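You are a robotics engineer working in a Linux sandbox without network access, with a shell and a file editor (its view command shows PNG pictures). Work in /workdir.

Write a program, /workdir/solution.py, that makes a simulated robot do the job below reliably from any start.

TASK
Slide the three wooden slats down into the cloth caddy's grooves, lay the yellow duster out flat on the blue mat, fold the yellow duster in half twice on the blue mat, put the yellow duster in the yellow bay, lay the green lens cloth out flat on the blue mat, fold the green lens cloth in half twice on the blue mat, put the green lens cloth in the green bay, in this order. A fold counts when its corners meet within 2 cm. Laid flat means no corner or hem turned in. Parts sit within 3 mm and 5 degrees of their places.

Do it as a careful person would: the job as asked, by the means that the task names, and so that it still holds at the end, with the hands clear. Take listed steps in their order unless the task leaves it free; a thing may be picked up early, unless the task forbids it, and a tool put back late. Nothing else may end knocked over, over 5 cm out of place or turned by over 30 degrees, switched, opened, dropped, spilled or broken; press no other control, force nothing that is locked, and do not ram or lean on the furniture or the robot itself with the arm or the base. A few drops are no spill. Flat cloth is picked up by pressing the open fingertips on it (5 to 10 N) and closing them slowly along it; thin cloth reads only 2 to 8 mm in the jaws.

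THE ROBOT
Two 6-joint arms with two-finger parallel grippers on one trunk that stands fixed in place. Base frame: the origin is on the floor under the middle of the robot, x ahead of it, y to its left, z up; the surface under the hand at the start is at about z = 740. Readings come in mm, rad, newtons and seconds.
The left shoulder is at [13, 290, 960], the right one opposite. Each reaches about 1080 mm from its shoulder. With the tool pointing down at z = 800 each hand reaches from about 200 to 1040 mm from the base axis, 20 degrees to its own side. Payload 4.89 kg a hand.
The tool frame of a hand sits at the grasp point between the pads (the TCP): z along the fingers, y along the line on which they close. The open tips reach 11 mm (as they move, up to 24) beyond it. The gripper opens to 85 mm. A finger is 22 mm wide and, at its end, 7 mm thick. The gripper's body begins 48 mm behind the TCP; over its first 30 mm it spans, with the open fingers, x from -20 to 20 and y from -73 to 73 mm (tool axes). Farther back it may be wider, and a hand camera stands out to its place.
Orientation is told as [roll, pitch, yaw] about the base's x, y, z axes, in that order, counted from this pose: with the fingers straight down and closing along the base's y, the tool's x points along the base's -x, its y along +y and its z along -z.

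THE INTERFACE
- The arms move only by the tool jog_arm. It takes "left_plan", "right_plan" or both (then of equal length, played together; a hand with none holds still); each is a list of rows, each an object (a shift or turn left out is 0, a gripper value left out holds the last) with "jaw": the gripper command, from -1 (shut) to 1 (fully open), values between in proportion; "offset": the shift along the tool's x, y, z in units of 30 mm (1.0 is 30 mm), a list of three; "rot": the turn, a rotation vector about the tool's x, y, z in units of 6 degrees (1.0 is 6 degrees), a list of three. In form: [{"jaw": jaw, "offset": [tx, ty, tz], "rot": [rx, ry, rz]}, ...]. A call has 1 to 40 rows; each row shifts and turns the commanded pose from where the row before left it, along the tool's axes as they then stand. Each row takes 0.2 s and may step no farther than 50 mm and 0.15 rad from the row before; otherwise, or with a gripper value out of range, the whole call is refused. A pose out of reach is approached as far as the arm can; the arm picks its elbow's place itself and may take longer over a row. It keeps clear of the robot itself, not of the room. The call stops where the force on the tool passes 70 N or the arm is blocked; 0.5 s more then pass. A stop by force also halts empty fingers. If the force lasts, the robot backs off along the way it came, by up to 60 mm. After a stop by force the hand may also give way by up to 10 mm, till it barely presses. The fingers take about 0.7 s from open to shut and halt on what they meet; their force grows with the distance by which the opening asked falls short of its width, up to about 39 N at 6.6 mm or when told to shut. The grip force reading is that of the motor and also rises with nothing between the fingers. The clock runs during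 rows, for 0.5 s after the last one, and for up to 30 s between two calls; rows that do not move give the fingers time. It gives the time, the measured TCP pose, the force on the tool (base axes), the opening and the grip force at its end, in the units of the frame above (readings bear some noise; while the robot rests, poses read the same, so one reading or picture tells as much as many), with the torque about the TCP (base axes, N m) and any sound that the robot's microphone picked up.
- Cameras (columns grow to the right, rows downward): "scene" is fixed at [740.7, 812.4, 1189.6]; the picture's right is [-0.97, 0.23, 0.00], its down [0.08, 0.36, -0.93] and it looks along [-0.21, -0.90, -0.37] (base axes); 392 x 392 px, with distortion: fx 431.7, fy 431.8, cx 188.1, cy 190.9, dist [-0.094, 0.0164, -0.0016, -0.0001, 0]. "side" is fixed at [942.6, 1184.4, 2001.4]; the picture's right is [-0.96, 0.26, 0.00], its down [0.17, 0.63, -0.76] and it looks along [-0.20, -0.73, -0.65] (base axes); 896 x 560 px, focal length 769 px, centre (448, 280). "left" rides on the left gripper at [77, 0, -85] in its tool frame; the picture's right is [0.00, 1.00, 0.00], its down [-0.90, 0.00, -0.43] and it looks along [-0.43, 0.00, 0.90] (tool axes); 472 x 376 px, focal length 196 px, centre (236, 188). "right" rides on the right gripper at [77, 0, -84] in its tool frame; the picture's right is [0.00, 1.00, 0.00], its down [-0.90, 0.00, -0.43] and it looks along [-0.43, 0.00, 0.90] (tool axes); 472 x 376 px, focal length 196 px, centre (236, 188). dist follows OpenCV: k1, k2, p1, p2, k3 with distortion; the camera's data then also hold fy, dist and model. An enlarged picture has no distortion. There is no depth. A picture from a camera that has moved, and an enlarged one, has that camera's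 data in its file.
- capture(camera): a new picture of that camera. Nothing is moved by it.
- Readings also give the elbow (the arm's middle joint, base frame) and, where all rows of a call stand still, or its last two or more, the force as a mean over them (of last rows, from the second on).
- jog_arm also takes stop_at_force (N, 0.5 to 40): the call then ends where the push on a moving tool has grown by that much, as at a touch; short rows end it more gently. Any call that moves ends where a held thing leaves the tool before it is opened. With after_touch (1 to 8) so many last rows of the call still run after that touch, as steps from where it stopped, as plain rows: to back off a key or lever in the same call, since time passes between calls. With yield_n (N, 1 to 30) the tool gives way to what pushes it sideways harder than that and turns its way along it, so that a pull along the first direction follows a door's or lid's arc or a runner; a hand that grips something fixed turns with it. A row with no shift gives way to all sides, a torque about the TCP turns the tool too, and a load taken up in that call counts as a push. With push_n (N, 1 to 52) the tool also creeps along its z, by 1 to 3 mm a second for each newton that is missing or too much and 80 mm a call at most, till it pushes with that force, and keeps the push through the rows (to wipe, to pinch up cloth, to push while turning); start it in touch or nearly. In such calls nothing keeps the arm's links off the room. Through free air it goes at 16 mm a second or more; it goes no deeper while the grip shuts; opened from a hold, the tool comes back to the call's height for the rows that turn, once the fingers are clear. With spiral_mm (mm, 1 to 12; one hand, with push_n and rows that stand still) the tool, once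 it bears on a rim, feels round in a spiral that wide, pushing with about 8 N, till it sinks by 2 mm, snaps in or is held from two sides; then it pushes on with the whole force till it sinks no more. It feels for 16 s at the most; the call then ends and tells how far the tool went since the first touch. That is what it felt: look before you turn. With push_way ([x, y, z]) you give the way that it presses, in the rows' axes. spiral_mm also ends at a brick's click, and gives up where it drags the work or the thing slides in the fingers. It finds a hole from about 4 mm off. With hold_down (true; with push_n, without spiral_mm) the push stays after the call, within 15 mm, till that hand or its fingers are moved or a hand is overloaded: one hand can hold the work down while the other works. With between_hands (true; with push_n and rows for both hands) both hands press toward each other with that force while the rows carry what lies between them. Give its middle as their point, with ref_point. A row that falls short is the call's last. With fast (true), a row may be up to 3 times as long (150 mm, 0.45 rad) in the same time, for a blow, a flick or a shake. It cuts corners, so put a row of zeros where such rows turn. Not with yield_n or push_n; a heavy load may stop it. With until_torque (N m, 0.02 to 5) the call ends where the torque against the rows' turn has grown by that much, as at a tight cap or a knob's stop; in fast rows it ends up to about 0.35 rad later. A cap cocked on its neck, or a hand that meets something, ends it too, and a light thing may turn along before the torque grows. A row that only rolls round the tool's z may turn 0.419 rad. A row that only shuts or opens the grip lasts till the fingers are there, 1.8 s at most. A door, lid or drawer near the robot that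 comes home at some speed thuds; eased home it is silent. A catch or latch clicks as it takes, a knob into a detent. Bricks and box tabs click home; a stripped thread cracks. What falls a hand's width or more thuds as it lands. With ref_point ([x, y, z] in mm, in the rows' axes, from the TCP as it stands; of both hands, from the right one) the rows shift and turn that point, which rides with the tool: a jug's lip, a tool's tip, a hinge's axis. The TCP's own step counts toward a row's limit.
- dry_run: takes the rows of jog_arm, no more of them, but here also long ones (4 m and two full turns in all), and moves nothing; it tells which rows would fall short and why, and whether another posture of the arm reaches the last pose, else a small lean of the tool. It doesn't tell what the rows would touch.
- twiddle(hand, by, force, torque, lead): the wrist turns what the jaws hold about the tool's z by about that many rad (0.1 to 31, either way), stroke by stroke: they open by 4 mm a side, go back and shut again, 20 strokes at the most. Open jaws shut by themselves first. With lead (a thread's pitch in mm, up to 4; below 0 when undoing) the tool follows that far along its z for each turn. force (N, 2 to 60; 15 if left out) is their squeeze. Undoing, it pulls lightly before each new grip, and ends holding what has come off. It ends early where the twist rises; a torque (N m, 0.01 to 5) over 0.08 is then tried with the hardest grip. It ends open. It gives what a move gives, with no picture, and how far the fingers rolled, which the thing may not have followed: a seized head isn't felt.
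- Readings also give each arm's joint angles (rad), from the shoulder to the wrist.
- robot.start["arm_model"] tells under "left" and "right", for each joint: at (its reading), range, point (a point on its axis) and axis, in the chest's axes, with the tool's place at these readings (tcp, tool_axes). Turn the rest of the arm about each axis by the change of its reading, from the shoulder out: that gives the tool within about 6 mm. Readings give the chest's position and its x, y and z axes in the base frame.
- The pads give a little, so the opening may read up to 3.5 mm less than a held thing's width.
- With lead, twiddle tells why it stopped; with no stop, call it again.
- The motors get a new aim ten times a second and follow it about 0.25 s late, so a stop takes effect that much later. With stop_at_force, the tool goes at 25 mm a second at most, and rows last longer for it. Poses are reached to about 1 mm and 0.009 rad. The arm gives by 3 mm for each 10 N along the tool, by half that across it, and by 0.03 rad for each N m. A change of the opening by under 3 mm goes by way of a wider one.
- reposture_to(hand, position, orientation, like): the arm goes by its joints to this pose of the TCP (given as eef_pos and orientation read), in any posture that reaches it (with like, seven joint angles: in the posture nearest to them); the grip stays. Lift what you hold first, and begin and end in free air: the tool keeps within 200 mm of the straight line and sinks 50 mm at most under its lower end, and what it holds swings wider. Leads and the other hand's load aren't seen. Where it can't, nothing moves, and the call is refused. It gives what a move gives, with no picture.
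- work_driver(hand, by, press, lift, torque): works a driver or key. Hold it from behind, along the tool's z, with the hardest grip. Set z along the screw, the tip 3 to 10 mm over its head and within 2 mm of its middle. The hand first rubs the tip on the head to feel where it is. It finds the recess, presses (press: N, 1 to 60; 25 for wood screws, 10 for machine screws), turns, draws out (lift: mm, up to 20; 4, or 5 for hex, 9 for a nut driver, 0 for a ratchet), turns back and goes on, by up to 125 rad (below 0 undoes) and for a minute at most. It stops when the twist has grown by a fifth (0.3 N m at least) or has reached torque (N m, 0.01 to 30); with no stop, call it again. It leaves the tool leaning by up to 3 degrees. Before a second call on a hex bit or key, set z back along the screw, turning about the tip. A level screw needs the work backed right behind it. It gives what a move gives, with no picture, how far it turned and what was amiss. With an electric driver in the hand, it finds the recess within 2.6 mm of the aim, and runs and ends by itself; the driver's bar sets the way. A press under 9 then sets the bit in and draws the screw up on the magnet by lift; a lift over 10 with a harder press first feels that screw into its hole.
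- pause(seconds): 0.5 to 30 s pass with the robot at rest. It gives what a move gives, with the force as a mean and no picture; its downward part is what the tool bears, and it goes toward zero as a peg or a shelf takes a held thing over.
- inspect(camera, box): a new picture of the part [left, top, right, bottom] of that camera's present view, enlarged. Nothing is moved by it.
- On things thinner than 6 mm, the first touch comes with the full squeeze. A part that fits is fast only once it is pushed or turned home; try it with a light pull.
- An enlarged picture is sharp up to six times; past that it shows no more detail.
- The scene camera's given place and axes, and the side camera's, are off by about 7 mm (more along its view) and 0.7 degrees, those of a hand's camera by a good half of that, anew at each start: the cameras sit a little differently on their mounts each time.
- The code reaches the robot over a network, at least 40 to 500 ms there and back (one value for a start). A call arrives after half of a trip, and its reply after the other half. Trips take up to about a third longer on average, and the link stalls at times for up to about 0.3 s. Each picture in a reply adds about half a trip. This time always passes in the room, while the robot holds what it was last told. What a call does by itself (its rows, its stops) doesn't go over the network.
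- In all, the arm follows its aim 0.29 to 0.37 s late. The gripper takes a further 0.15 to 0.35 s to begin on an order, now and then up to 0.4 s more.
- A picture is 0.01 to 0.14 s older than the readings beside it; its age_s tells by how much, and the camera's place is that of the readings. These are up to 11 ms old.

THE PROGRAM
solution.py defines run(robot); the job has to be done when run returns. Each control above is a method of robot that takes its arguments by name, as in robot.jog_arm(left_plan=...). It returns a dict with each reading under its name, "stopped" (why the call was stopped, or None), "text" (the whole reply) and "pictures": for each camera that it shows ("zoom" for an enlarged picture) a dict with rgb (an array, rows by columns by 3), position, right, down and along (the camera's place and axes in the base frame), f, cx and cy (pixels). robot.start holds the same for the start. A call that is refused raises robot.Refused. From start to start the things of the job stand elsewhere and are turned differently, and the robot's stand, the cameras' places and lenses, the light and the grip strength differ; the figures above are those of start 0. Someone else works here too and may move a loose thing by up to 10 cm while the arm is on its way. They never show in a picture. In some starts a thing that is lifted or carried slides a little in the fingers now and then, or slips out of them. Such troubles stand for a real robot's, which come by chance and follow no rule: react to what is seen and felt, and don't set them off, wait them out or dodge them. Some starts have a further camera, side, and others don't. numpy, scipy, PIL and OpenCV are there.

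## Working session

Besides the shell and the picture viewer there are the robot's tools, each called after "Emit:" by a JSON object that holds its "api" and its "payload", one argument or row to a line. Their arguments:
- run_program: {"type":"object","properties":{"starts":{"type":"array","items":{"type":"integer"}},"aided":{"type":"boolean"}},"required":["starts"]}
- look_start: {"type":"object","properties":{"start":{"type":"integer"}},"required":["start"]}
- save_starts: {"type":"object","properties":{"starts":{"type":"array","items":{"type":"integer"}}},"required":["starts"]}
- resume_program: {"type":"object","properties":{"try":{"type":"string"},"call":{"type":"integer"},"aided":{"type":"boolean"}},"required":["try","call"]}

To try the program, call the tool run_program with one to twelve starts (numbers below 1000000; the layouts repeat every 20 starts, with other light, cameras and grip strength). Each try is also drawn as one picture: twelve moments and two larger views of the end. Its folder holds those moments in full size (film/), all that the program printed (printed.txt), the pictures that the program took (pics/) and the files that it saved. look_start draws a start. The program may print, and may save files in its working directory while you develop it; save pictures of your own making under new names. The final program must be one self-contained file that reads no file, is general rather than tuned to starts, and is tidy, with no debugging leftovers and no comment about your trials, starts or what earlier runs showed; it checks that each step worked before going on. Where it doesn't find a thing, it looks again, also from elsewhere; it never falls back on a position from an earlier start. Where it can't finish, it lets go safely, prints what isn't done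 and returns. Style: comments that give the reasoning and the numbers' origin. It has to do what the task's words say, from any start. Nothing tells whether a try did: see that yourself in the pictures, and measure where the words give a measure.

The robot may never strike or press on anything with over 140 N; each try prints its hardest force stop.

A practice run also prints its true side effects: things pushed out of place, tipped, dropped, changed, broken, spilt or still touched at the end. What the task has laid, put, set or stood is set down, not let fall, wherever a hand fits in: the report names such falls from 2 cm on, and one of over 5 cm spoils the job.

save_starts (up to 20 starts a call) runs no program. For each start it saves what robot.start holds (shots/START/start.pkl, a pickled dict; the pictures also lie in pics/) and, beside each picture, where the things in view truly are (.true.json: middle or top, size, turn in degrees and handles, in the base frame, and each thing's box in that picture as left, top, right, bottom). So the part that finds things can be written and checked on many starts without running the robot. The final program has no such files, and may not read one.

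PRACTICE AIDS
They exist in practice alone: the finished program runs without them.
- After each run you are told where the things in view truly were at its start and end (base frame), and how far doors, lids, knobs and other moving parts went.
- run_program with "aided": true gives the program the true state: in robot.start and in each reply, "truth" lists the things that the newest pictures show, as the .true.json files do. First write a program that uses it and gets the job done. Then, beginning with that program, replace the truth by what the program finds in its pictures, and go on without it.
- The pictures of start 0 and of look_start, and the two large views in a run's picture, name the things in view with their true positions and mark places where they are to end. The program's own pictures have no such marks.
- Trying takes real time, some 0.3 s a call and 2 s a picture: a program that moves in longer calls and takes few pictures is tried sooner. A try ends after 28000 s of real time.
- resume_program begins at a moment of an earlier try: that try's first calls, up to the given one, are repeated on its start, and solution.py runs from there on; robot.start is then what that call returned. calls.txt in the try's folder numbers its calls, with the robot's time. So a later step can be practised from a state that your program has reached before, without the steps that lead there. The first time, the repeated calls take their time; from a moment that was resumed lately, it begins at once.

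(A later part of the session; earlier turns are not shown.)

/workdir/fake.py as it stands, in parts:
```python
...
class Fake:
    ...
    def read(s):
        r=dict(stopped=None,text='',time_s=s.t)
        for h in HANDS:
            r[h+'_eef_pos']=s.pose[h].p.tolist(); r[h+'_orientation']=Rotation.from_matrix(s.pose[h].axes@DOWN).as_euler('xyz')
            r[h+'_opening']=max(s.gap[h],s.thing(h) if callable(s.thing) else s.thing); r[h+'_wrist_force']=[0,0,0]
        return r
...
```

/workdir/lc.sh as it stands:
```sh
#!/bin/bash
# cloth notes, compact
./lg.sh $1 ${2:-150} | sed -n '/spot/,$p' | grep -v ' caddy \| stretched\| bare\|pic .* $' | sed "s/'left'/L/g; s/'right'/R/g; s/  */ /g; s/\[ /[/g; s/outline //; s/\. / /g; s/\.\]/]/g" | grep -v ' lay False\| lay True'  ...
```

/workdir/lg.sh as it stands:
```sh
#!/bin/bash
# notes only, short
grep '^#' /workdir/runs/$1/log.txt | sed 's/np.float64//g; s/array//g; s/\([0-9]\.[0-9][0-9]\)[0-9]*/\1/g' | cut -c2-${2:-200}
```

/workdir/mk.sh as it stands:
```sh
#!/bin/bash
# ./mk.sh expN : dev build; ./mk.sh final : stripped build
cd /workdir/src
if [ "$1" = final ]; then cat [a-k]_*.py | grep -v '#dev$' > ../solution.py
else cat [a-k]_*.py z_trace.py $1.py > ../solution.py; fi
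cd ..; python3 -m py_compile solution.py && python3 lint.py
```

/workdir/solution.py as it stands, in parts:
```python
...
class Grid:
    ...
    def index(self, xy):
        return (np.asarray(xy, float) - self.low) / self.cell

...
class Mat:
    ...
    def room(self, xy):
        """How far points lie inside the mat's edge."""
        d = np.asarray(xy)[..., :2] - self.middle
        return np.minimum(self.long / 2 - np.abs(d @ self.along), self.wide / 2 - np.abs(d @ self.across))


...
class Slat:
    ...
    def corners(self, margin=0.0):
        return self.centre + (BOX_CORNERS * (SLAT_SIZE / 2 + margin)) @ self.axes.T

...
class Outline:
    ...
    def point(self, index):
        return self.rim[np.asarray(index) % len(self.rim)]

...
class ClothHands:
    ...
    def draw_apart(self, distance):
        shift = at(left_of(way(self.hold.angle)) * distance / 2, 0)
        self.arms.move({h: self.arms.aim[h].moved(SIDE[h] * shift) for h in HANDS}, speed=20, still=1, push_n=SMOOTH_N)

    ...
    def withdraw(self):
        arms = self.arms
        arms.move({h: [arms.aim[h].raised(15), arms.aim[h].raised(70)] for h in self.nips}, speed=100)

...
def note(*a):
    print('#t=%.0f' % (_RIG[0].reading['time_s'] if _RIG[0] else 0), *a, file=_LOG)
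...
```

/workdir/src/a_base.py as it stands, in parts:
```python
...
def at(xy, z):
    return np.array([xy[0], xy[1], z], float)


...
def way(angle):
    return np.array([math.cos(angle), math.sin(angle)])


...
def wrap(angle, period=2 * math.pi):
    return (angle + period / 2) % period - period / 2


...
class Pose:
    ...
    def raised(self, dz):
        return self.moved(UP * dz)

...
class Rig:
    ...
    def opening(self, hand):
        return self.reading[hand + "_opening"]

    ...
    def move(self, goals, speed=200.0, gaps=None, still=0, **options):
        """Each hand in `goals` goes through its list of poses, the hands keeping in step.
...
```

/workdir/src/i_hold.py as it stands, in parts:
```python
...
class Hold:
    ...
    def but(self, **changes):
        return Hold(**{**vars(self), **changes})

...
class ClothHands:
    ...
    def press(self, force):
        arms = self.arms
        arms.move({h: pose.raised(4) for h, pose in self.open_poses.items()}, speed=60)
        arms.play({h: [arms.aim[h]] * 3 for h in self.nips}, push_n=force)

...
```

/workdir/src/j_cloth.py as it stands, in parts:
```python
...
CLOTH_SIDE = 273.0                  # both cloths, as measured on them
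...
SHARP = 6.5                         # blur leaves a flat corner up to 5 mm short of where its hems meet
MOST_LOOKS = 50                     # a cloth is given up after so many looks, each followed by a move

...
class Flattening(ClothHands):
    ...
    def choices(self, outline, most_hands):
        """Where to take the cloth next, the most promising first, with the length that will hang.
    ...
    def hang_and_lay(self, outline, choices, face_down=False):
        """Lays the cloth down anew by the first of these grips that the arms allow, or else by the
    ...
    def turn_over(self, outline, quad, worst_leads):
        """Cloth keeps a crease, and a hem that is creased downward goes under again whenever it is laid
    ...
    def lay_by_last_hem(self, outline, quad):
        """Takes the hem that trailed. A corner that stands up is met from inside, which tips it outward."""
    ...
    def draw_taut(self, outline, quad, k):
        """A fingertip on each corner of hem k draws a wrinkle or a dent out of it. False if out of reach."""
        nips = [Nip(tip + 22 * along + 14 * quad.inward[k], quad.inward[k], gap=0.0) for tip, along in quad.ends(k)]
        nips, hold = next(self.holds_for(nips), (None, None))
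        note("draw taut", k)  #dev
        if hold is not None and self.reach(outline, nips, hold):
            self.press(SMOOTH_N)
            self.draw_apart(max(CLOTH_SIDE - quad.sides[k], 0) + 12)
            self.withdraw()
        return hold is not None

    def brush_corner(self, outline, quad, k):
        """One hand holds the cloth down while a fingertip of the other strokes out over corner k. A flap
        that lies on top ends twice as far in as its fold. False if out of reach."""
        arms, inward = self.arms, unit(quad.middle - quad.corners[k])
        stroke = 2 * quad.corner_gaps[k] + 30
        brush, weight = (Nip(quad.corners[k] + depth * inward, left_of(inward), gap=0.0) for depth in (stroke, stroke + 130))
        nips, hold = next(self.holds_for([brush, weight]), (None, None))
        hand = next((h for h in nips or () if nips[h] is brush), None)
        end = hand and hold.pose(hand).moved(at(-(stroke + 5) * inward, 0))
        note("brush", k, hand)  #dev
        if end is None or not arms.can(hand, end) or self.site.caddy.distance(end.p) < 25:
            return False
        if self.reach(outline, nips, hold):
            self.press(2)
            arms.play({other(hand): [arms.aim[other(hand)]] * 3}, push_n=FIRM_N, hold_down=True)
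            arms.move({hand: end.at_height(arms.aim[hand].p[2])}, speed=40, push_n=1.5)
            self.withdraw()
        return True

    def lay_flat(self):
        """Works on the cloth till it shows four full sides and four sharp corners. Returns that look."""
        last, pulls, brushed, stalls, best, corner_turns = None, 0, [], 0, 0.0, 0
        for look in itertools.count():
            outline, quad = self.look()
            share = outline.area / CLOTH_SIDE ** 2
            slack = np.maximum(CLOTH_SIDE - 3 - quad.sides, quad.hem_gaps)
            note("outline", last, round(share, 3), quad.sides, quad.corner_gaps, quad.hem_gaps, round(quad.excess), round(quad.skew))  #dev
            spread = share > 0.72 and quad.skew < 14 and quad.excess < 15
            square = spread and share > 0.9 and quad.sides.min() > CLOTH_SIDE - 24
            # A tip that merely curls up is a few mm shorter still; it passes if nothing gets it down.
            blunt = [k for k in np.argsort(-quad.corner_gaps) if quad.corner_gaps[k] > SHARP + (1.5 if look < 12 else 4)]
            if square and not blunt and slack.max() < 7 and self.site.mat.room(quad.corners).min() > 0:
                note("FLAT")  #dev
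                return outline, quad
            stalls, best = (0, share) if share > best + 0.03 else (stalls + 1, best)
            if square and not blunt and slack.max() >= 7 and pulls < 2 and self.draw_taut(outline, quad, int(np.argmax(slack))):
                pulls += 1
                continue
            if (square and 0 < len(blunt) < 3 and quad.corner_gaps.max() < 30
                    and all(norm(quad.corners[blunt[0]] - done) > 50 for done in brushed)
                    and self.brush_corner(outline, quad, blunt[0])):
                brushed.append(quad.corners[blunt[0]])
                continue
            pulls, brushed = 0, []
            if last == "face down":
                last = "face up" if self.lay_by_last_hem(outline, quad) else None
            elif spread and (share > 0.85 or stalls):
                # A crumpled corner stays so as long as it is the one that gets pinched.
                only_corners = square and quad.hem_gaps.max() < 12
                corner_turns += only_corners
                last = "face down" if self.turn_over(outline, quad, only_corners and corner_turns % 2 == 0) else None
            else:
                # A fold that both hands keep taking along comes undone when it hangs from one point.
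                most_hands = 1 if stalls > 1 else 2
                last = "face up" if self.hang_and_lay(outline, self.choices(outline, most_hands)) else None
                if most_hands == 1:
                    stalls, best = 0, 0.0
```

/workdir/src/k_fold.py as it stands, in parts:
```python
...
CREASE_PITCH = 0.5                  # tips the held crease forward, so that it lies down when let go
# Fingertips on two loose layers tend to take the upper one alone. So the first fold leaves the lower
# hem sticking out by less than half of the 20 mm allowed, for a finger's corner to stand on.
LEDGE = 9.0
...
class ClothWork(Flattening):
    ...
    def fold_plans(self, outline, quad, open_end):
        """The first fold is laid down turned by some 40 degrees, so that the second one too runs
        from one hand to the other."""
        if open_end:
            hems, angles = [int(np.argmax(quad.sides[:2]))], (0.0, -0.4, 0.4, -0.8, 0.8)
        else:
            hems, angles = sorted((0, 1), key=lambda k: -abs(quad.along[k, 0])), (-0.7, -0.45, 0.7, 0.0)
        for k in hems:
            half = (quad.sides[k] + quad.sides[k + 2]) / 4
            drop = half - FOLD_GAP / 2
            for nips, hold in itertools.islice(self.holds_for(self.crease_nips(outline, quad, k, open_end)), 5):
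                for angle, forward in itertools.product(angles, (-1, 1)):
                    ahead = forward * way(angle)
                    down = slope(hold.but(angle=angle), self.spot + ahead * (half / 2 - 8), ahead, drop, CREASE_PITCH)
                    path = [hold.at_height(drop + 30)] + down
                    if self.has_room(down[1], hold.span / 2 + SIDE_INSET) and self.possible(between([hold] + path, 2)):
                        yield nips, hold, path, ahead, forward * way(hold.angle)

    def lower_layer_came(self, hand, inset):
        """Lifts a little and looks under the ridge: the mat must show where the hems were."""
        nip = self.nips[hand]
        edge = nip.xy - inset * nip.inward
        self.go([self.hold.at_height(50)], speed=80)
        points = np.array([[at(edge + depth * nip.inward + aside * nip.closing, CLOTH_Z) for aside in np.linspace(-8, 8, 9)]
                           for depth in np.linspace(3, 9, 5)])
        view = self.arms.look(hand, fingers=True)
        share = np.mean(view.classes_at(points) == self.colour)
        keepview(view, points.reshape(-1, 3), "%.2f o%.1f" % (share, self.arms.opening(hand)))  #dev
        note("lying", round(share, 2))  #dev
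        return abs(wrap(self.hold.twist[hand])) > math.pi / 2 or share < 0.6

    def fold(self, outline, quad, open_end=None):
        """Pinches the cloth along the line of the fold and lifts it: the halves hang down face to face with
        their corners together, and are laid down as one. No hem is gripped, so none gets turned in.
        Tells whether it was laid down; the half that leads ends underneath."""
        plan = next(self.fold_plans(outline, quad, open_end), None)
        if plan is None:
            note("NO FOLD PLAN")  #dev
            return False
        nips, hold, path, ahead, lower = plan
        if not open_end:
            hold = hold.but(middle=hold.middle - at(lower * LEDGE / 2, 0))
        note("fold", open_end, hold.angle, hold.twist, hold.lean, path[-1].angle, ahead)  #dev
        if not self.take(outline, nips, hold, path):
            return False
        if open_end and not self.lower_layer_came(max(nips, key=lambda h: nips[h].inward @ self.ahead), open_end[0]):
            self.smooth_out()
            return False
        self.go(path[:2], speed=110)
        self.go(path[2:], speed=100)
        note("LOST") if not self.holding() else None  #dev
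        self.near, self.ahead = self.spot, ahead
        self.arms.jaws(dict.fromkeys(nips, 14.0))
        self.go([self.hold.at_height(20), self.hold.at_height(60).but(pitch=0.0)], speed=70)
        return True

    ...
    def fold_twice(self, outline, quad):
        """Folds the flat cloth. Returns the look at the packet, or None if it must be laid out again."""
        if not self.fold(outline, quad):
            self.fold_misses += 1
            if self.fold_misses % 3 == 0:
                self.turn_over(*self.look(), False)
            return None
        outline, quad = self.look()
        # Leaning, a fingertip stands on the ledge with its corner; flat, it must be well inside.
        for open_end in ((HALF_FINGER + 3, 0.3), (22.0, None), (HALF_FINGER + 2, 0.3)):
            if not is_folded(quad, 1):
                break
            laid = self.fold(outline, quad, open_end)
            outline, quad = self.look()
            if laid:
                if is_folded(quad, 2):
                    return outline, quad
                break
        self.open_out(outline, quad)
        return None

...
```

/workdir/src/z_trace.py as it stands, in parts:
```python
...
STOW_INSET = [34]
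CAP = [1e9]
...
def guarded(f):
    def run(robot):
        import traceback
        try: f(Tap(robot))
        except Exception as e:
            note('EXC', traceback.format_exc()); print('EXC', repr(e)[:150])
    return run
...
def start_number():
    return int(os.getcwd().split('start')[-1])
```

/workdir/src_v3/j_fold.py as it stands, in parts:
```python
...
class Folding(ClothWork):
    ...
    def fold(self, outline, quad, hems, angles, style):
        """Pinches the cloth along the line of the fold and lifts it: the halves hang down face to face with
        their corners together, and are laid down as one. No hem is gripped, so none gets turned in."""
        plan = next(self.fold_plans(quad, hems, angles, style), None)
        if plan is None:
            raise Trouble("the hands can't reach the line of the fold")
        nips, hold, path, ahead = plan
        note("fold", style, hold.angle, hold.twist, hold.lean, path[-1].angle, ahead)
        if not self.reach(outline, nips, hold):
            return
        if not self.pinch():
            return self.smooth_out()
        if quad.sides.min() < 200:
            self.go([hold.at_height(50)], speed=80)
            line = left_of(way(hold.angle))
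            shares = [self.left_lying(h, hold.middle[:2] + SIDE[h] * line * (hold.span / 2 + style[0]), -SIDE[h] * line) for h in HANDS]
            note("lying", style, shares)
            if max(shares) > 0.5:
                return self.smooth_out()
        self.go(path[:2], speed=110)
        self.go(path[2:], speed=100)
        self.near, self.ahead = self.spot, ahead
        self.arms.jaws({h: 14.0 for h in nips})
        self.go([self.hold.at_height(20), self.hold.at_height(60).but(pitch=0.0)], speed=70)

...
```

```bash
cd /workdir; ls runs | tail -15; for d in $(ls runs | grep '^029' | head -3); do echo == $d; ./lc.sh $d 130 | head -42; done
```

```text
028_start110
028_start117
028_start119
029_start120
029_start121
029_start122
029_start123
029_start124
029_start125
029_start126
029_start127
029_start129
029_start131
029_start132
029_start138
== 029_start120
t=142 spot [592 124] 215.16
t=146 None 0.35 [175.2 176.5 191.4 191.4] [23.1 27 0.6 52.8] [17.8 22 42.9 45.3] 3 19 <o1 d[131 146 151 168 201 220] z[12 1 1 12] top 58.0>
t=163 pinched [R, L] [2.4, 1.8] [2.4, 1.8]
t=190 face up 0.71 [264 202 269.8 196.9] [5.8 5.5 3 0.4] [8.2 4.7 2.2 4.2] 6 4 <o2 d[200 202 252 269 321 336] z[3 11 1 1] top 29.0>
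t=204 pinched [R, L] [2.0, 2.4] [2.0, 2.4]
t=228 face up 0.96 [273.7 253.9 269.5 281.1] [11 11.7 0.5 4.1] [13.5 4.1 1.2 6.6] 5 6 <o3 d[243 262 273 277 357 387] z[1 1 7 1] top 18.0>
t=228 brush 1 right
t=251 face up 0.46 [196.4 159.4 309.8 183.9] [23.2 19.7 15.4 72 ] [14.4 13.4 61.2 61.3] 5 22 <o4 d[108 168 175 219 224 253] z[15 20 45 4] top 48.0>
t=267 pinched [L, R] [3.4, 4.3] [2.3, 3.1]
t=293 face up 0.78 [278.8 274.3 277.7 172.9] [2.3 34.7 1 4.8] [24.8 19.6 1.7 3.2] 8 27 <o5 d[170 229 270 276 314 359] z[1 19 5 1] top 24.0>
t=306 pinched [L] [4.0] [1.9]
t=325 face up 0.73 [270.9 265.3 257 239.7] [2.4 91.2 3.3 38.5] [77.1 82.6 35.5 25.2] 3 7 <o6 d[174 193 249 264 270 371] z[1 2 1 13] top 24.0>
t=341 pinched [L, R] [4.7, 2.6] [2.4, 2.6]
t=367 face up 0.83 [185.6 269.6 263.3 284.4] [6.1 1.9 3.6 4.4] [8 2.7 3.6 12.7] 13 15 <o7 d[184 271 272 274 326 377] z[1 1 1 1] top 22.0>
t=383 pinched [R, L] [2.2, 3.0] [2.2, 3.0]
t=412 face up 0.97 [271.5 258.8 274.6 272.5] [2.9 4.9 3.7 3.6] [3 2.5 4.5 2 ] 2 3 <o8 d[257 269 269 271 370 383] z[1 2 2 1] top 14.0>
t=412 draw taut 1
t=436 face up 0.99 [272.1 273.1 272.1 270.3] [4.2 3.5 4.4 0.3] [1.8 2.2 2.1 2.2] 2 1 <o9 d[269 270 272 276 382 386] z[1 1 1 1] top 8.0>
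t=436 FLAT
t=436 fold None -0.77 {R: -0.01, L: -0.01} {R: 0.0, L: 0.0} -0.7 [-0.8 0.6]
t=451 pinched [R, L] [2.4, 4.4] [2.4, 2.3]
t=466 folded 1 [136.4 273.5 139.1 274.8] [1.7 2.9 5.9 1.2] [1 2.8 1.6 1.9] 2 2 miss 5 <o10 d[135 137 271 272 302 305] z[5 3 2 4] top 10.0>
t=466 fold (14.0, 0.3) 0.89 {R: -0.02, L: -0.02} {R: 0.3, L: 0.17} 0.0 [-1 -0]
t=482 pinched [R, L] [7.6, 3.9] [4.8, 3.4]
t=484 lying 0.0
t=504 folded 2 [139.4 140 138 139.9] [2.5 2.4 3 1.7] [1.3 1.2 1.3 1.1] 1 2 miss 9 <o12 d[134 135 137 138 192 192] z[13 13 2 18] top 18.0>
t=508 stow 34 -0.00 {R: -2.22e-16} {R: 0.0} -1.56 {R: 0.0}
t=521 pinched [R] [7.6] [4.8]
t=527 over bay [0 0 169 0 0 0 0] 4.3
t=538 IN BAY 0 0.12 TRUE d[119 126 127 132 177 179] z[11 15 10 13] top 36.0
t=544 spot [592 124] 214.83
t=548 None 0.27 [130.3 244.1 134 226.6] [9.5 59.6 45.8 29.4] [52 51.6 39.2 35.1] 5 23 <o16 d[52 84 200 207 220 231] z[1 21 1 9] top 56.0>
t=562 pinched [R] [2.1] [2.1]
t=586 face up 0.35 [393.2 110.8 359 195.6] [152.7 1.3 98.8 7.6] [135.4 92.1 90.2 141.3] 3 33 <o17 d[13 13 331 332 338 339] z[2 6 15 1] top 25.0>
t=600 STOP stopped in row 3 (left hand): the held thing left the tool; the commanded pose is now the measured one
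t=601 pinched [L] [4.7] [0.0]
t=614 None 0.36 [393.8 104.3 348.8 189.5] [144.3 0.7 91.2 13.9] [128.5 85.2 80.2 133.2] 2 32 <o18 d[18 27 322 328 333 340] z[2 12 4 3] top 25.0>
t=625 pinched [L] [3.7] [3.0]
t=644 face up 0.31 [316.5 116.3 307.3 92.6] [19.5 80.1 18.1 2 ] [63.9 74.1 28.7 16.1] 4 25 <o19 d[63 68 251 282 289 308] z[1 6 12 3] top 28.0>
t=657 pinched [L] [2.0] [2.0]
t=676 face up 0.64 [238.2 287.4 132.7 265.7] [2.4 38 3.2 24.8] [24 24.2 18.3 17.7] 2 21 <o20 d[93 197 270 278 298 313] z[3 7 8 12] top 26.0>
t=697 pinched [L, R] [4.8, 1.9] [2.4, 1.9]
== 029_start121
t=136 spot [643 127] 215.33
t=139 None 0.33 [173.7 159.1 196.4 184.4] [15.7 36.9 1.5 56.6] [27.3 32.5 46.3 49.3] 5 20 <o1 d[132 134 142 161 200 203] z[10 5 1 12] top 56.0>
t=153 pinched [R, L] [1.9, 4.7] [1.9, 2.1]
t=185 face up 0.45 [243.3 134.2 294.7 258.3] [1.9 6.8 97.6 11.1] [2.6 89.6 100.5 4.4] 3 22 <o2 d[28 245 246 260 312 320] z[1 6 1 6] top 31.0>
t=195 STOP stopped in row 9 (left hand): the held thing left the tool; the commanded pose is now the measured one
t=199 pinched [R, L] [1.9, 4.4] [1.9, 2.2]
t=221 face up 0.79 [271.4 212.2 263.1 241.4] [9.6 4.1 25.1 4.5] [7.8 15.8 17.8 6.8] 3 6 <o3 d[198 228 231 270 308 347] z[1 1 18 10] top 41.0>
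t=233 pinched [L, R] [2.4, 2.8] [2.4, 2.8]
t=260 face up 0.97 [271.3 267.3 271.4 275.4] [2.3 11.3 24.6 5.2] [7.9 15.4 9.1 1.3] 2 1 <o4 d[245 258 268 272 366 371] z[2 13 7 1] top 15.0>
t=260 brush 2 right
t=273 pinched [L, R] [1.5, 2.2] [1.5, 2.2]
t=287 face down 0.77 [275.4 213.7 269 216.3] [24.9 3.1 2.8 3.5] [17.2 6.8 6.6 12.4] 13 2 <o5 d[200 212 257 271 322 347] z[7 12 14 12] top 25.0>
t=302 pinched [L, R] [4.1, 2.2] [1.6, 2.2]
t=326 face up 0.96 [257.8 270.8 276.6 268.5] [8.3 11.1 1.9 4.3] [1.9 9.9 2.4 6.5] 2 3 <o6 d[238 262 270 272 365 372] z[2 7 11 6] top 13.0>
t=326 brush 1 right
t=345 face up 0.90 [241.4 239 276.3 271.8] [12.4 11.7 0.2 9 ] [15.5 10.8 3.3 8.4] 19 10 <o7 d[236 252 267 269 340 383] z[1 12 10 7] top 15.0>
t=356 pinched [L] [2.0] [2.0]
t=375 face up 0.42 [184.3 361.8 94.6 364.8] [116.1 2.4 1.5 64.1] [108.8 10.2 58.9 97.7] 4 10 <o8 d[14 27 350 354 355 358] z[17 17 6 9] top 25.0>
t=385 pinched [L, R] [0.1, 2.7] [0.1, 2.7]
t=395 None 0.43 [185.5 367 102.7 383.4] [132.5 2.7 2.2 68.9] [124 7.8 63.7 113.3] 2 15 <o9 d[24 25 352 352 357 358] z[15 10 9 13] top 22.0>
t=408 pinched [L] [2.2] [2.2]
t=429 face up 0.39 [182.9 283.8 117.8 299.2] [7.9 76.4 42.1 2 ] [69.2 61.7 39.1 40.6] 4 23 <o10 d[152 153 155 248 271 288] z[1 1 4 8] top 29.0>
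t=441 pinched [L] [2.4] [2.4]
t=459 face up 0.40 [150.4 333.5 106.4 366.4] [1.1 99.2 53.6 3.5] [92.5 84.5 50.1 7.1] 2 21 <o11 d[14 27 353 354 357 359] z[6 8 16 15] top 29.0>
t=470 pinched [R, L] [0.0, 5.0] [0.0, 5.0]
t=480 None 0.39 [127.3 292 130 361.9] [1.2 56.4 70.9 6.8] [52.7 59.8 66.3 9.8] 7 23 <o12 d[14 34 341 345 353 358] z[10 24 17 17] top 29.0>
t=495 pinched [L] [3.7] [2.2]
t=514 face up 0.51 [190.3 262 198.5 273.5] [1.5 5.5 4 108.2] [23.7 8.7 97.1 98.4] 6 17 <o13 d[73 180 267 271 288 296] z[6 3 3 1] top 38.0>
t=526 pinched [L, R] [3.3, 1.1] [3.3, 1.1]
t=540 None 0.51 [186.3 261.6 208.2 240.1] [0.3 1.5 9 100 ] [22.9 7.3 89 90.6] 9 20 <o14 d[80 180 241 271 279 286] z[8 3 7 12] top 37.0>
t=553 pinched [L, R] [2.9, 2.9] [2.9, 2.6]
t=578 face up 0.74 [270.7 213.4 250.5 311.1] [7.6 2.7 1.5 84.1] [3.9 2.4 69.9 75 ] 2 25 <o15 d[158 211 269 279 310 327] z[1 4 12 10] top 22.0>
t=590 pinched [L, R] [2.8, 2.4] [2.8, 2.0]
t=614 face up 0.92 [257.9 267 271.3 272.1] [2.5 27.7 32.3 8.4] [19.8 25.5 19.4 4.3] 3 3 <o16 d[221 233 258 269 344 348] z[7 1 9 1] top 25.0>
t=626 pinched [L, R] [1.8, 2.4] [1.8, 2.4]
t=640 face down 0.77 [265.2 211.4 275.8 213.6] [4.5 11.4 3.3 2.4] [2.1 3.7 3.8 1.7] 6 4 <o17 d[197 213 251 266 316 342] z[1 8 14 16] top 26.0>
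t=652 pinched [L, R] [1.5, 2.8] [1.5, 2.8]
t=674 face up 0.98 [273.4 274.9 259.6 275.1] [11.8 3.5 2.6 9.3] [1.9 2.2 6.6 1.6] 2 2 <o18 d[255 258 269 271 370 375] z[3 6 5 1] top 14.0>
t=674 brush 0 right
t=693 face up 0.52 [245.6 276.2 174.9 210.4] [86.3 3.8 34.6 26.9] [71.7 25.5 24.3 76.2] 5 45 <o19 d[151 157 175 240 268 281] z[1 5 1 9] top 53.0>
t=705 pinched [R, L] [2.6, 0.0] [2.6, 0.0]
t=716 None 0.52 [250.9 268.8 184.2 217.2] [95.8 4 25.7 20.4] [81 18.5 19 89.4] 3 45 <o20 d[156 158 185 240 258 287] z[1 1 1 11] top 51.0>
== 029_start122
t=245 spot [568 148] 214.88
t=248 None 0.34 [155.8 163.7 189.5 196.3] [27.7 3.3 1.4 53.8] [21.9 12.1 43.8 46.3] 3 19 <o3 d[128 148 152 165 200 219] z[13 14 1 12] top 57.0>
t=263 pinched [R, L] [3.5, 3.6] [3.2, 1.6]
t=287 face up 0.85 [267.2 223.5 264.3 252.7] [2.6 3.8 1.6 0.8] [9.5 1.4 2.6 1.5] 11 5 <o4 d[228 255 265 266 353 364] z[1 1 3 1] top 20.0>
t=300 pinched [R, L] [2.9, 2.5] [2.3, 2.5]
t=314 face down 0.80 [211.4 273.9 230 268.2] [2 7.1 4.6 0.8] [2.4 4.1 3.2 7.2] 4 6 <o5 d[213 224 264 273 337 355] z[13 1 5 14] top 19.0>
t=325 pinched [R, L] [2.6, 1.8] [2.4, 1.8]
t=346 face up 0.99 [273.1 268 273 273.4] [3.8 3.1 6.3 6 ] [2.1 2 4.4 1.4] 2 2 <o6 d[266 266 272 273 375 387] z[1 1 1 1] top 8.0>
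t=346 FLAT
t=346 fold None 0.04 {R: -0.03, L: -0.03} {R: 0.0, L: 0.0} -0.7 [-0.8 0.6]
t=358 pinched [R, L] [2.9, 2.6] [2.9, 2.6]
t=373 folded 1 [119.9 290.4 134.3 274.9] [2 12.1 16.6 0.7] [5.5 2.8 8.8 11 ] 11 6 miss 37 <o7 d[120 136 271 276 298 306] z[3 2 2 10] top 13.0>
t=373 OPEN OUT
t=385 pinched [R, L] [2.5, 3.4] [2.5, 3.4]
t=406 None 0.51 [217.9 302.6 109.4 268.4] [74.9 8.4 29 0.8] [68.9 11.4 24 59.5] 17 36 <o8 d[107 130 258 271 277 301] z[7 1 3 9] top 35.0>
t=419 pinched [R, L] [2.6, 2.0] [2.6, 2.0]
t=443 face up 0.92 [258 272.2 249.8 271.6] [4.1 3.9 7.2 1.1] [2.3 3.9 11.6 5.4] 4 5 <o9 d[247 255 266 276 352 385] z[10 14 1 1] top 17.0>
t=443 draw taut 2
t=464 face up 0.95 [258 269.8 266.3 273 ] [1.8 4.1 7.9 2.1] [2.3 3.7 10.4 5.5] 4 5 <o10 d[255 258 266 275 355 389] z[14 1 1 7] top 16.0>
t=464 draw taut 0
t=482 face up 0.96 [266.9 269 264.4 271.5] [0.4 3.2 7.6 1.4] [1.4 3 9.9 7.3] 3 4 <o11 d[255 265 268 274 360 390] z[13 1 1 7] top 15.0>
t=496 pinched [L, R] [2.4, 2.0] [1.9, 2.0]
t=512 face down 0.74 [208.8 253.2 214.2 272.2] [13.3 4.2 7.7 3 ] [18 5.3 1.4 14.9] 19 3 <o12 d[202 205 261 265 318 346] z[3 18 7 5] top 19.0>
t=522 pinched [L, R] [0.0, 2.4] [0.0, 2.4]
t=530 None 0.76 [213.3 257.9 213.2 272.8] [6.9 1.1 11.2 5.6] [17.5 6.7 1.7 5.4] 18 2 <o13 d[201 209 263 268 329 342] z[2 22 7 1] top 22.0>
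t=542 pinched [L] [2.4] [2.4]
t=561 face up 0.45 [299.2 132.9 335.7 164.4] [39.4 0.8 85 3 ] [24 77.7 74.9 34.1] 5 22 <o14 d[71 159 249 252 290 329] z[6 1 6 1] top 44.0>
t=571 pinched [L] [2.4] [2.4]
t=589 face up 0.52 [105.9 312.4 251.4 314.8] [17.9 13.9 4.4 127.3] [12.3 18.2 116.5 112.2] 19 27 <o15 d[53 120 272 281 336 361] z[1 10 1 6] top 32.0>
t=601 pinched [R, L] [2.8, 2.2] [2.8, 2.2]
t=625 face up 0.84 [270 245 275 236.7] [1 0.4 1.5 53.4] [2 1.8 42.4 43.4] 2 3 <o16 d[163 242 272 281 313 365] z[1 6 13 11] top 26.0>
t=637 pinched [R, L] [2.5, 5.9] [2.5, 2.3]
t=658 face up 0.87 [244.7 271.5 234.1 267.1] [1.8 2 1 2 ] [6.2 2.2 5 4.1] 6 4 <o17 d[230 247 268 274 353 368] z[4 1 2 10] top 23.0>
t=671 pinched [L, R] [1.5, 4.0] [1.5, 2.5]
t=688 face down 0.79 [216.7 265.2 227.3 269.5] [12.3 1.1 1.7 3.4] [3.4 10.7 2.2 8.1] 3 3 <o18 d[207 221 262 270 339 343] z[10 16 2 13] top 22.0>
t=699 pinched [L, R] [2.0, 2.4] [2.0, 2.4]
t=720 face up 0.99 [273.8 269.4 271.1 272.1] [4 1.1 2.1 1.2] [1.7 1.6 3.5 2.3] 2 1 <o19 d[269 270 272 273 382 385] z[1 8 2 14] top 14.0>
t=720 FLAT
t=720 fold None 0.03 {R: 0.00, L: 0.00} {R: 0.0, L: 0.0} -0.7 [-0.8 0.6]
t=724 EXC Traceback (most recent call last):
```

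```bash
cd /workdir; cp -r src src_v4; python3 - <<'EOF'
import re
p='src/j_cloth.py'; s=open(p).read()
a=s.index('    def brush_corner'); 
s=s[:a]+'''    def lay_flat(self):
        """Works on the cloth till it shows four full sides and four sharp corners. Returns that look."""
        face_down, pulls, stalls, best, corner_turns = False, 0, 0, 0.0, 0
        for look in itertools.count():
            outline, quad = self.look()
            share = outline.area / CLOTH_SIDE ** 2
            slack = np.maximum(CLOTH_SIDE - 3 - quad.sides, quad.hem_gaps)
            note("outline", "down" if face_down else "up", round(share, 3), quad.sides, quad.corner_gaps, quad.hem_gaps, round(quad.excess), round(quad.skew))  #dev
            spread = share > 0.87 or share > 0.72 and quad.skew < 14 and quad.excess < 15
            square = share > 0.9 and quad.sides.min() > CLOTH_SIDE - 24 and quad.skew < 8 and quad.excess < 8
            # A tip that merely curls up is a few mm shorter still; it passes if nothing gets it down.
            sharp = quad.corner_gaps.max() < SHARP + np.interp(look, (8, 20), (1.5, 5.0))
            if square and sharp and slack.max() < 7 and self.site.mat.room(quad.corners).min() > 0:
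                note("FLAT")  #dev
                return outline, quad
            if square and sharp and slack.max() >= 7 and pulls < 2 and self.draw_taut(outline, quad, int(np.argmax(slack))):
                pulls += 1
                continue
            pulls = 0
            stalls, best = (0, share) if share > best + 0.03 else (stalls + 1, best)
            if face_down and not self.misses:
                face_down = False
                self.lay_by_last_hem(outline, quad)
            elif spread and (share > 0.85 or stalls):
                # A crumpled corner stays so as long as it is the one that gets pinched.
                only_corners = square and quad.hem_gaps.max() < 12
                corner_turns += only_corners
                face_down = self.turn_over(outline, quad, only_corners and corner_turns % 2 == 0)
                stalls, best = 0, 0.0
            elif stalls > (2 if share < 0.65 else 4):
                # A fold that both hands keep taking along comes undone when it hangs from one point.
                self.hang_and_lay(outline, self.choices(outline, 1))
                stalls, best = 0, 0.0
            else:
                self.hang_and_lay(outline, self.choices(outline, 2))
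'''
s=s.replace('''            self.draw_apart(max(CLOTH_SIDE - quad.sides[k], 0) + 12)
            self.withdraw()''','''            self.draw_apart(max(CLOTH_SIDE - quad.sides[k], 0) + 12)
            self.withdraw()''')
s=s.replace('MOST_LOOKS = 50 ','MOST_LOOKS = 90 ')
open(p,'w').write(s)
EOF
grep -n "brush" *.py src/*.py | grep -v solution.py | head
```

```text
fake.py:81:    after('brush_corner',lambda *a:r.polys.__setitem__(0,(rect(w.spot,heading(w.ahead),273,259),rgb)))
```

```bash
cd /workdir; python3 - <<'EOF'
p='src/j_cloth.py'; s=open(p).read()
s=s.replace("if face_down and not self.misses:","if face_down:")
s=s.replace("elif spread and (share > 0.85 or stalls):","elif spread and (share > 0.85 or stalls) and not self.misses:")
open(p,'w').write(s)
p='src/i_hold.py'; s=open(p).read()
s=s.replace('''        arms = self.arms
        arms.move({h: [arms.aim[h].raised(15), arms.aim[h].raised(70)] for h in self.nips}, speed=100)
''','''        """Straight up. Cloth can cling to shut fingertips, so these part on the way."""
        arms = self.arms
        arms.move({h: [arms.aim[h].raised(15), arms.aim[h].raised(70)] for h in self.nips}, speed=100,
                  gaps={h: max(arms.gap[h], 14.0) for h in self.nips})
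''')
open(p,'w').write(s)
p='src/k_fold.py'; s=open(p).read()
a=s.index('# Fingertips on two loose layers'); b=s.index('MEET =')
s=s[:a]+s[b:]
s=s.replace('''        if not open_end:
            hold = hold.but(middle=hold.middle - at(lower * LEDGE / 2, 0))
''','')
s=s.replace("yield nips, hold, path, ahead, forward * way(hold.angle)","yield nips, hold, path, ahead")
s=s.replace("nips, hold, path, ahead, lower = plan","nips, hold, path, ahead = plan")
s=s.replace('''        """Lifts a little and looks under the ridge: the mat must show where the hems were."""''',
'''        """Fingertips on two loose layers may take the upper one alone. So the hand lifts a little and
        looks under the ridge, where the mat must show; the jaws must read more than one layer's 2.8 mm."""''')
s=s.replace("return abs(wrap(self.hold.twist[hand])) > math.pi / 2 or share < 0.6",
 "facing = abs(wrap(self.hold.twist[hand])) < math.pi / 2\n        return self.arms.opening(hand) > 2.9 and (share < 0.3 or not facing)")
s=s.replace('''        # Leaning, a fingertip stands on the ledge with its corner; flat, it must be well inside.
''','''        # Leaning, a fingertip presses with its corner, which drives the two hems together.
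''')
open(p,'w').write(s)
EOF
sed -n 60,100p fake.py; for d in $(ls runs | grep '^029'); do ./lg.sh $d 150 | grep -A4 'fold (' | grep 'fold (\|pinched\|lying\|folded 2' | cut -c1-110; done
```

```text
def rect(mid,ang,a,b):
    u,v=way(ang),left_of(way(ang)); return np.array([mid-u*a/2-v*b/2,mid+u*a/2-v*b/2,mid+u*a/2+v*b/2,mid-u*a/2+v*b/2])
def setup(n):
    r=Fake(n); arms=Arms(r); site=Site(arms); site.mat=arms.mat=r.mat; site.caddy=r.caddy; return r,arms,site
def cloth_test(n,colour,extra=False):
    r,arms,site=setup(n); r.slats=[seated_slat(r.caddy,k) for k in(1,0,-1)]
    rgb=(200,155,45) if colour==YELLOW else (60,115,65)
    w=ClothWork(site,colour); m=r.mat.middle
    r.polys=[(rect(m+(-110,160),.5,150,170),rgb)] if colour==YELLOW else [(rect(m+(-80,-530),.2,230,110),rgb)]
    state=[0]
    def after(name,f):
        g=getattr(w,name)
        def h(*a,**k):
            out=g(*a,**k); f(*a,**k); return out
        setattr(w,name,h)
    def laid(*a,**k):
        state[0]+=1; p=rect(w.spot,heading(w.ahead),*{1:(235,273),2:(240,273)}.get(state[0],(273,273)))
        if state[0]==3:
            k=n%4; p=np.r_[p[:k],[p[k]+20*unit(p[k-1]-p[k]),p[k]+20*unit(p[(k+1)%4]-p[k])],p[k+1:]]
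        r.polys=[(p,rgb)]
    after('hang_and_lay',laid); after('pinch',lambda: r.polys.__setitem__(slice(None),[(rect(m,0,1,1),rgb)]))
    after('brush_corner',lambda *a:r.polys.__setitem__(0,(rect(w.spot,heading(w.ahead),273,259),rgb)))
    after('draw_taut',lambda *a:r.polys.__setitem__(0,(rect(w.spot,heading(w.ahead),273,273),rgb)))
    after('fold',lambda o,q,e=None:r.polys.__setitem__(0,(rect(w.spot,heading(w.ahead),*((137,141) if e else (141,273))),rgb)))
    after('carry_to_bay',lambda *a:r.polys.clear())
    w.run()
    if extra: w.fetch_from_bay(); r.polys=[(rect(w.spot,heading(w.ahead),137,141),rgb)]; w.open_out(*w.look())
    arms.clear_hands()
    print(n,colour,'ok t=%.0f looks %d'%(r.t,w.looks),round(r.worst),round(r.spare))
if __name__=='__main__':
    for n in map(int,sys.argv[1:]):
        for c in(YELLOW,GREEN):
            t=time.time(); note('=====',n,c); cloth_test(n,c,c==YELLOW)
t=466 fold (14.0, 0.3) 0.89 {'right': -0.02, 'left': -0.02} {'right': 0.3, 'left': 0.17} 0.0 [-1. -0.]
t=482 pinched ['right', 'left'] [7.6, 3.9] [4.8, 3.4]
t=484 lying 0.0
t=504 folded 2 [139.4 140.  138.  139.9] [2.5 2.4 3.  1.7] [1.3 1.2 1.3 1.1] 1 2 miss 9
t=588 fold (14.0, 0.3) 0.86 {'right': 0.00, 'left': 0.00} {'right': 0.3, 'left': 0.17} 0.0 [-1. -0.]
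t=605 pinched ['right', 'left'] [2.7, 8.0] [2.4, 3.2]
t=607 lying 0.07
t=627 folded 2 [134.7 202.  162.2 137.7] [ 2.7  2.2 59.   0.5] [ 1.6 51.5 49.4  6. ] 2 23 miss 141
t=352 fold (14.0, 0.3) 0.87 {'right': -0.00, 'left': -0.00} {'right': 0.3, 'left': 0.17} 0.0 [-1. -0.]
t=367 pinched ['right', 'left'] [3.5, 3.4] [3.3, 3.4]
t=369 lying 0.0
t=392 folded 2 [137.7 142.8 140.4 137.3] [2.1 2.3 5.  2.3] [1.1 1.4 1.5 1.2] 1 2 miss 15
t=268 fold (14.0, 0.3) 0.88 {'right': -0.01, 'left': -0.01} {'right': 0.3, 'left': 0.17} 0.0 [-1. -0.]
t=283 pinched ['right', 'left'] [4.2, 4.2] [4.4, 3.6]
t=284 lying 0.0
t=304 folded 2 [137.7 140.7 137.7 139.3] [1.5 1.6 6.5 2.3] [1.4 2.2 3.  1.3] 2 1 miss 9
t=463 fold (14.0, 0.3) 0.87 {'right': -0.00, 'left': -0.00} {'right': 0.3, 'left': 0.17} 0.0 [-1. -0.]
t=477 pinched ['right', 'left'] [4.0, 4.1] [4.0, 4.1]
t=479 lying 0.0
t=496 folded 2 [139.6 137.1 138.2 137.1] [1.5 2.7 1.7 1.4] [1.3 1.2 1.1 1.3] 1 1 miss 6
```

```bash
cd /workdir; sed -i "/after('brush_corner'/d" fake.py; sed -i "s/k=n%4; p=np.r_.*/p=rect(w.spot,heading(w.ahead),273,259)/" fake.py
cat > src/exp18.py <<'EOF'
_run = run
def run(robot):
    CAP[0] = 1400
    STOW_INSET[0] = (32, 40)[start_number() % 2]
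    _run(robot)
run = guarded(run)
EOF
./mk.sh exp18; sed -n 1,30p fake.py | grep -n "opening" ; timeout 500 python3 fake.py 0 5 2>&1 | tail
```

```text
unused globals []
unknown attrs ['hand']
unused attrs ['above', 'apply', 'loss', 'misfit', 'mix', 'nips_at', 'offer', 'outlines', 'placed', 'wood_within']
2299 lines; longest 164
23:            r[h+'_opening']=max(s.gap[h],s.thing(h) if callable(s.thing) else s.thing); r[h+'_wrist_force']=[0,0,0]
    ~~~~~^^
  File "/workdir/solution.py", line 2171, in run
    packet = self.fold_twice(*self.lay_flat())
                              ~~~~~~~~~~~~~^^
  File "/workdir/solution.py", line 1903, in lay_flat
    outline, quad = self.look()
                    ~~~~~~~~~^^
  File "/workdir/solution.py", line 1736, in look
    raise Trouble("it doesn't get any better")
solution.Trouble: it doesn't get any better
```

```bash
cd /workdir; grep -n "thing" fake.py | head -4; sed -i 's/s.thing=2\.[0-9]/s.thing=3.4/' fake.py; timeout 500 python3 fake.py 0 5 2>&1 | tail -5
```

```text
8:        for t in json.load(open(f))['things']: T[t['name']+(str(t['centre']) if 'slat' in t['name'] else '')]=t
14:        s.pose={h:Pose(s.start[h+'_eef_pos'],DOWN) for h in HANDS}; s.gap=dict.fromkeys(HANDS,85.); s.t=0; s.thing=2.0
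23:            r[h+'_opening']=max(s.gap[h],s.thing(h) if callable(s.thing) else s.thing); r[h+'_wrist_force']=[0,0,0]
0 2 ok t=281 looks 8 14 23
0 3 ok t=208 looks 7 28 12
5 2 ok t=302 looks 8 12 -4
5 3 ok t=205 looks 7 22 21
```

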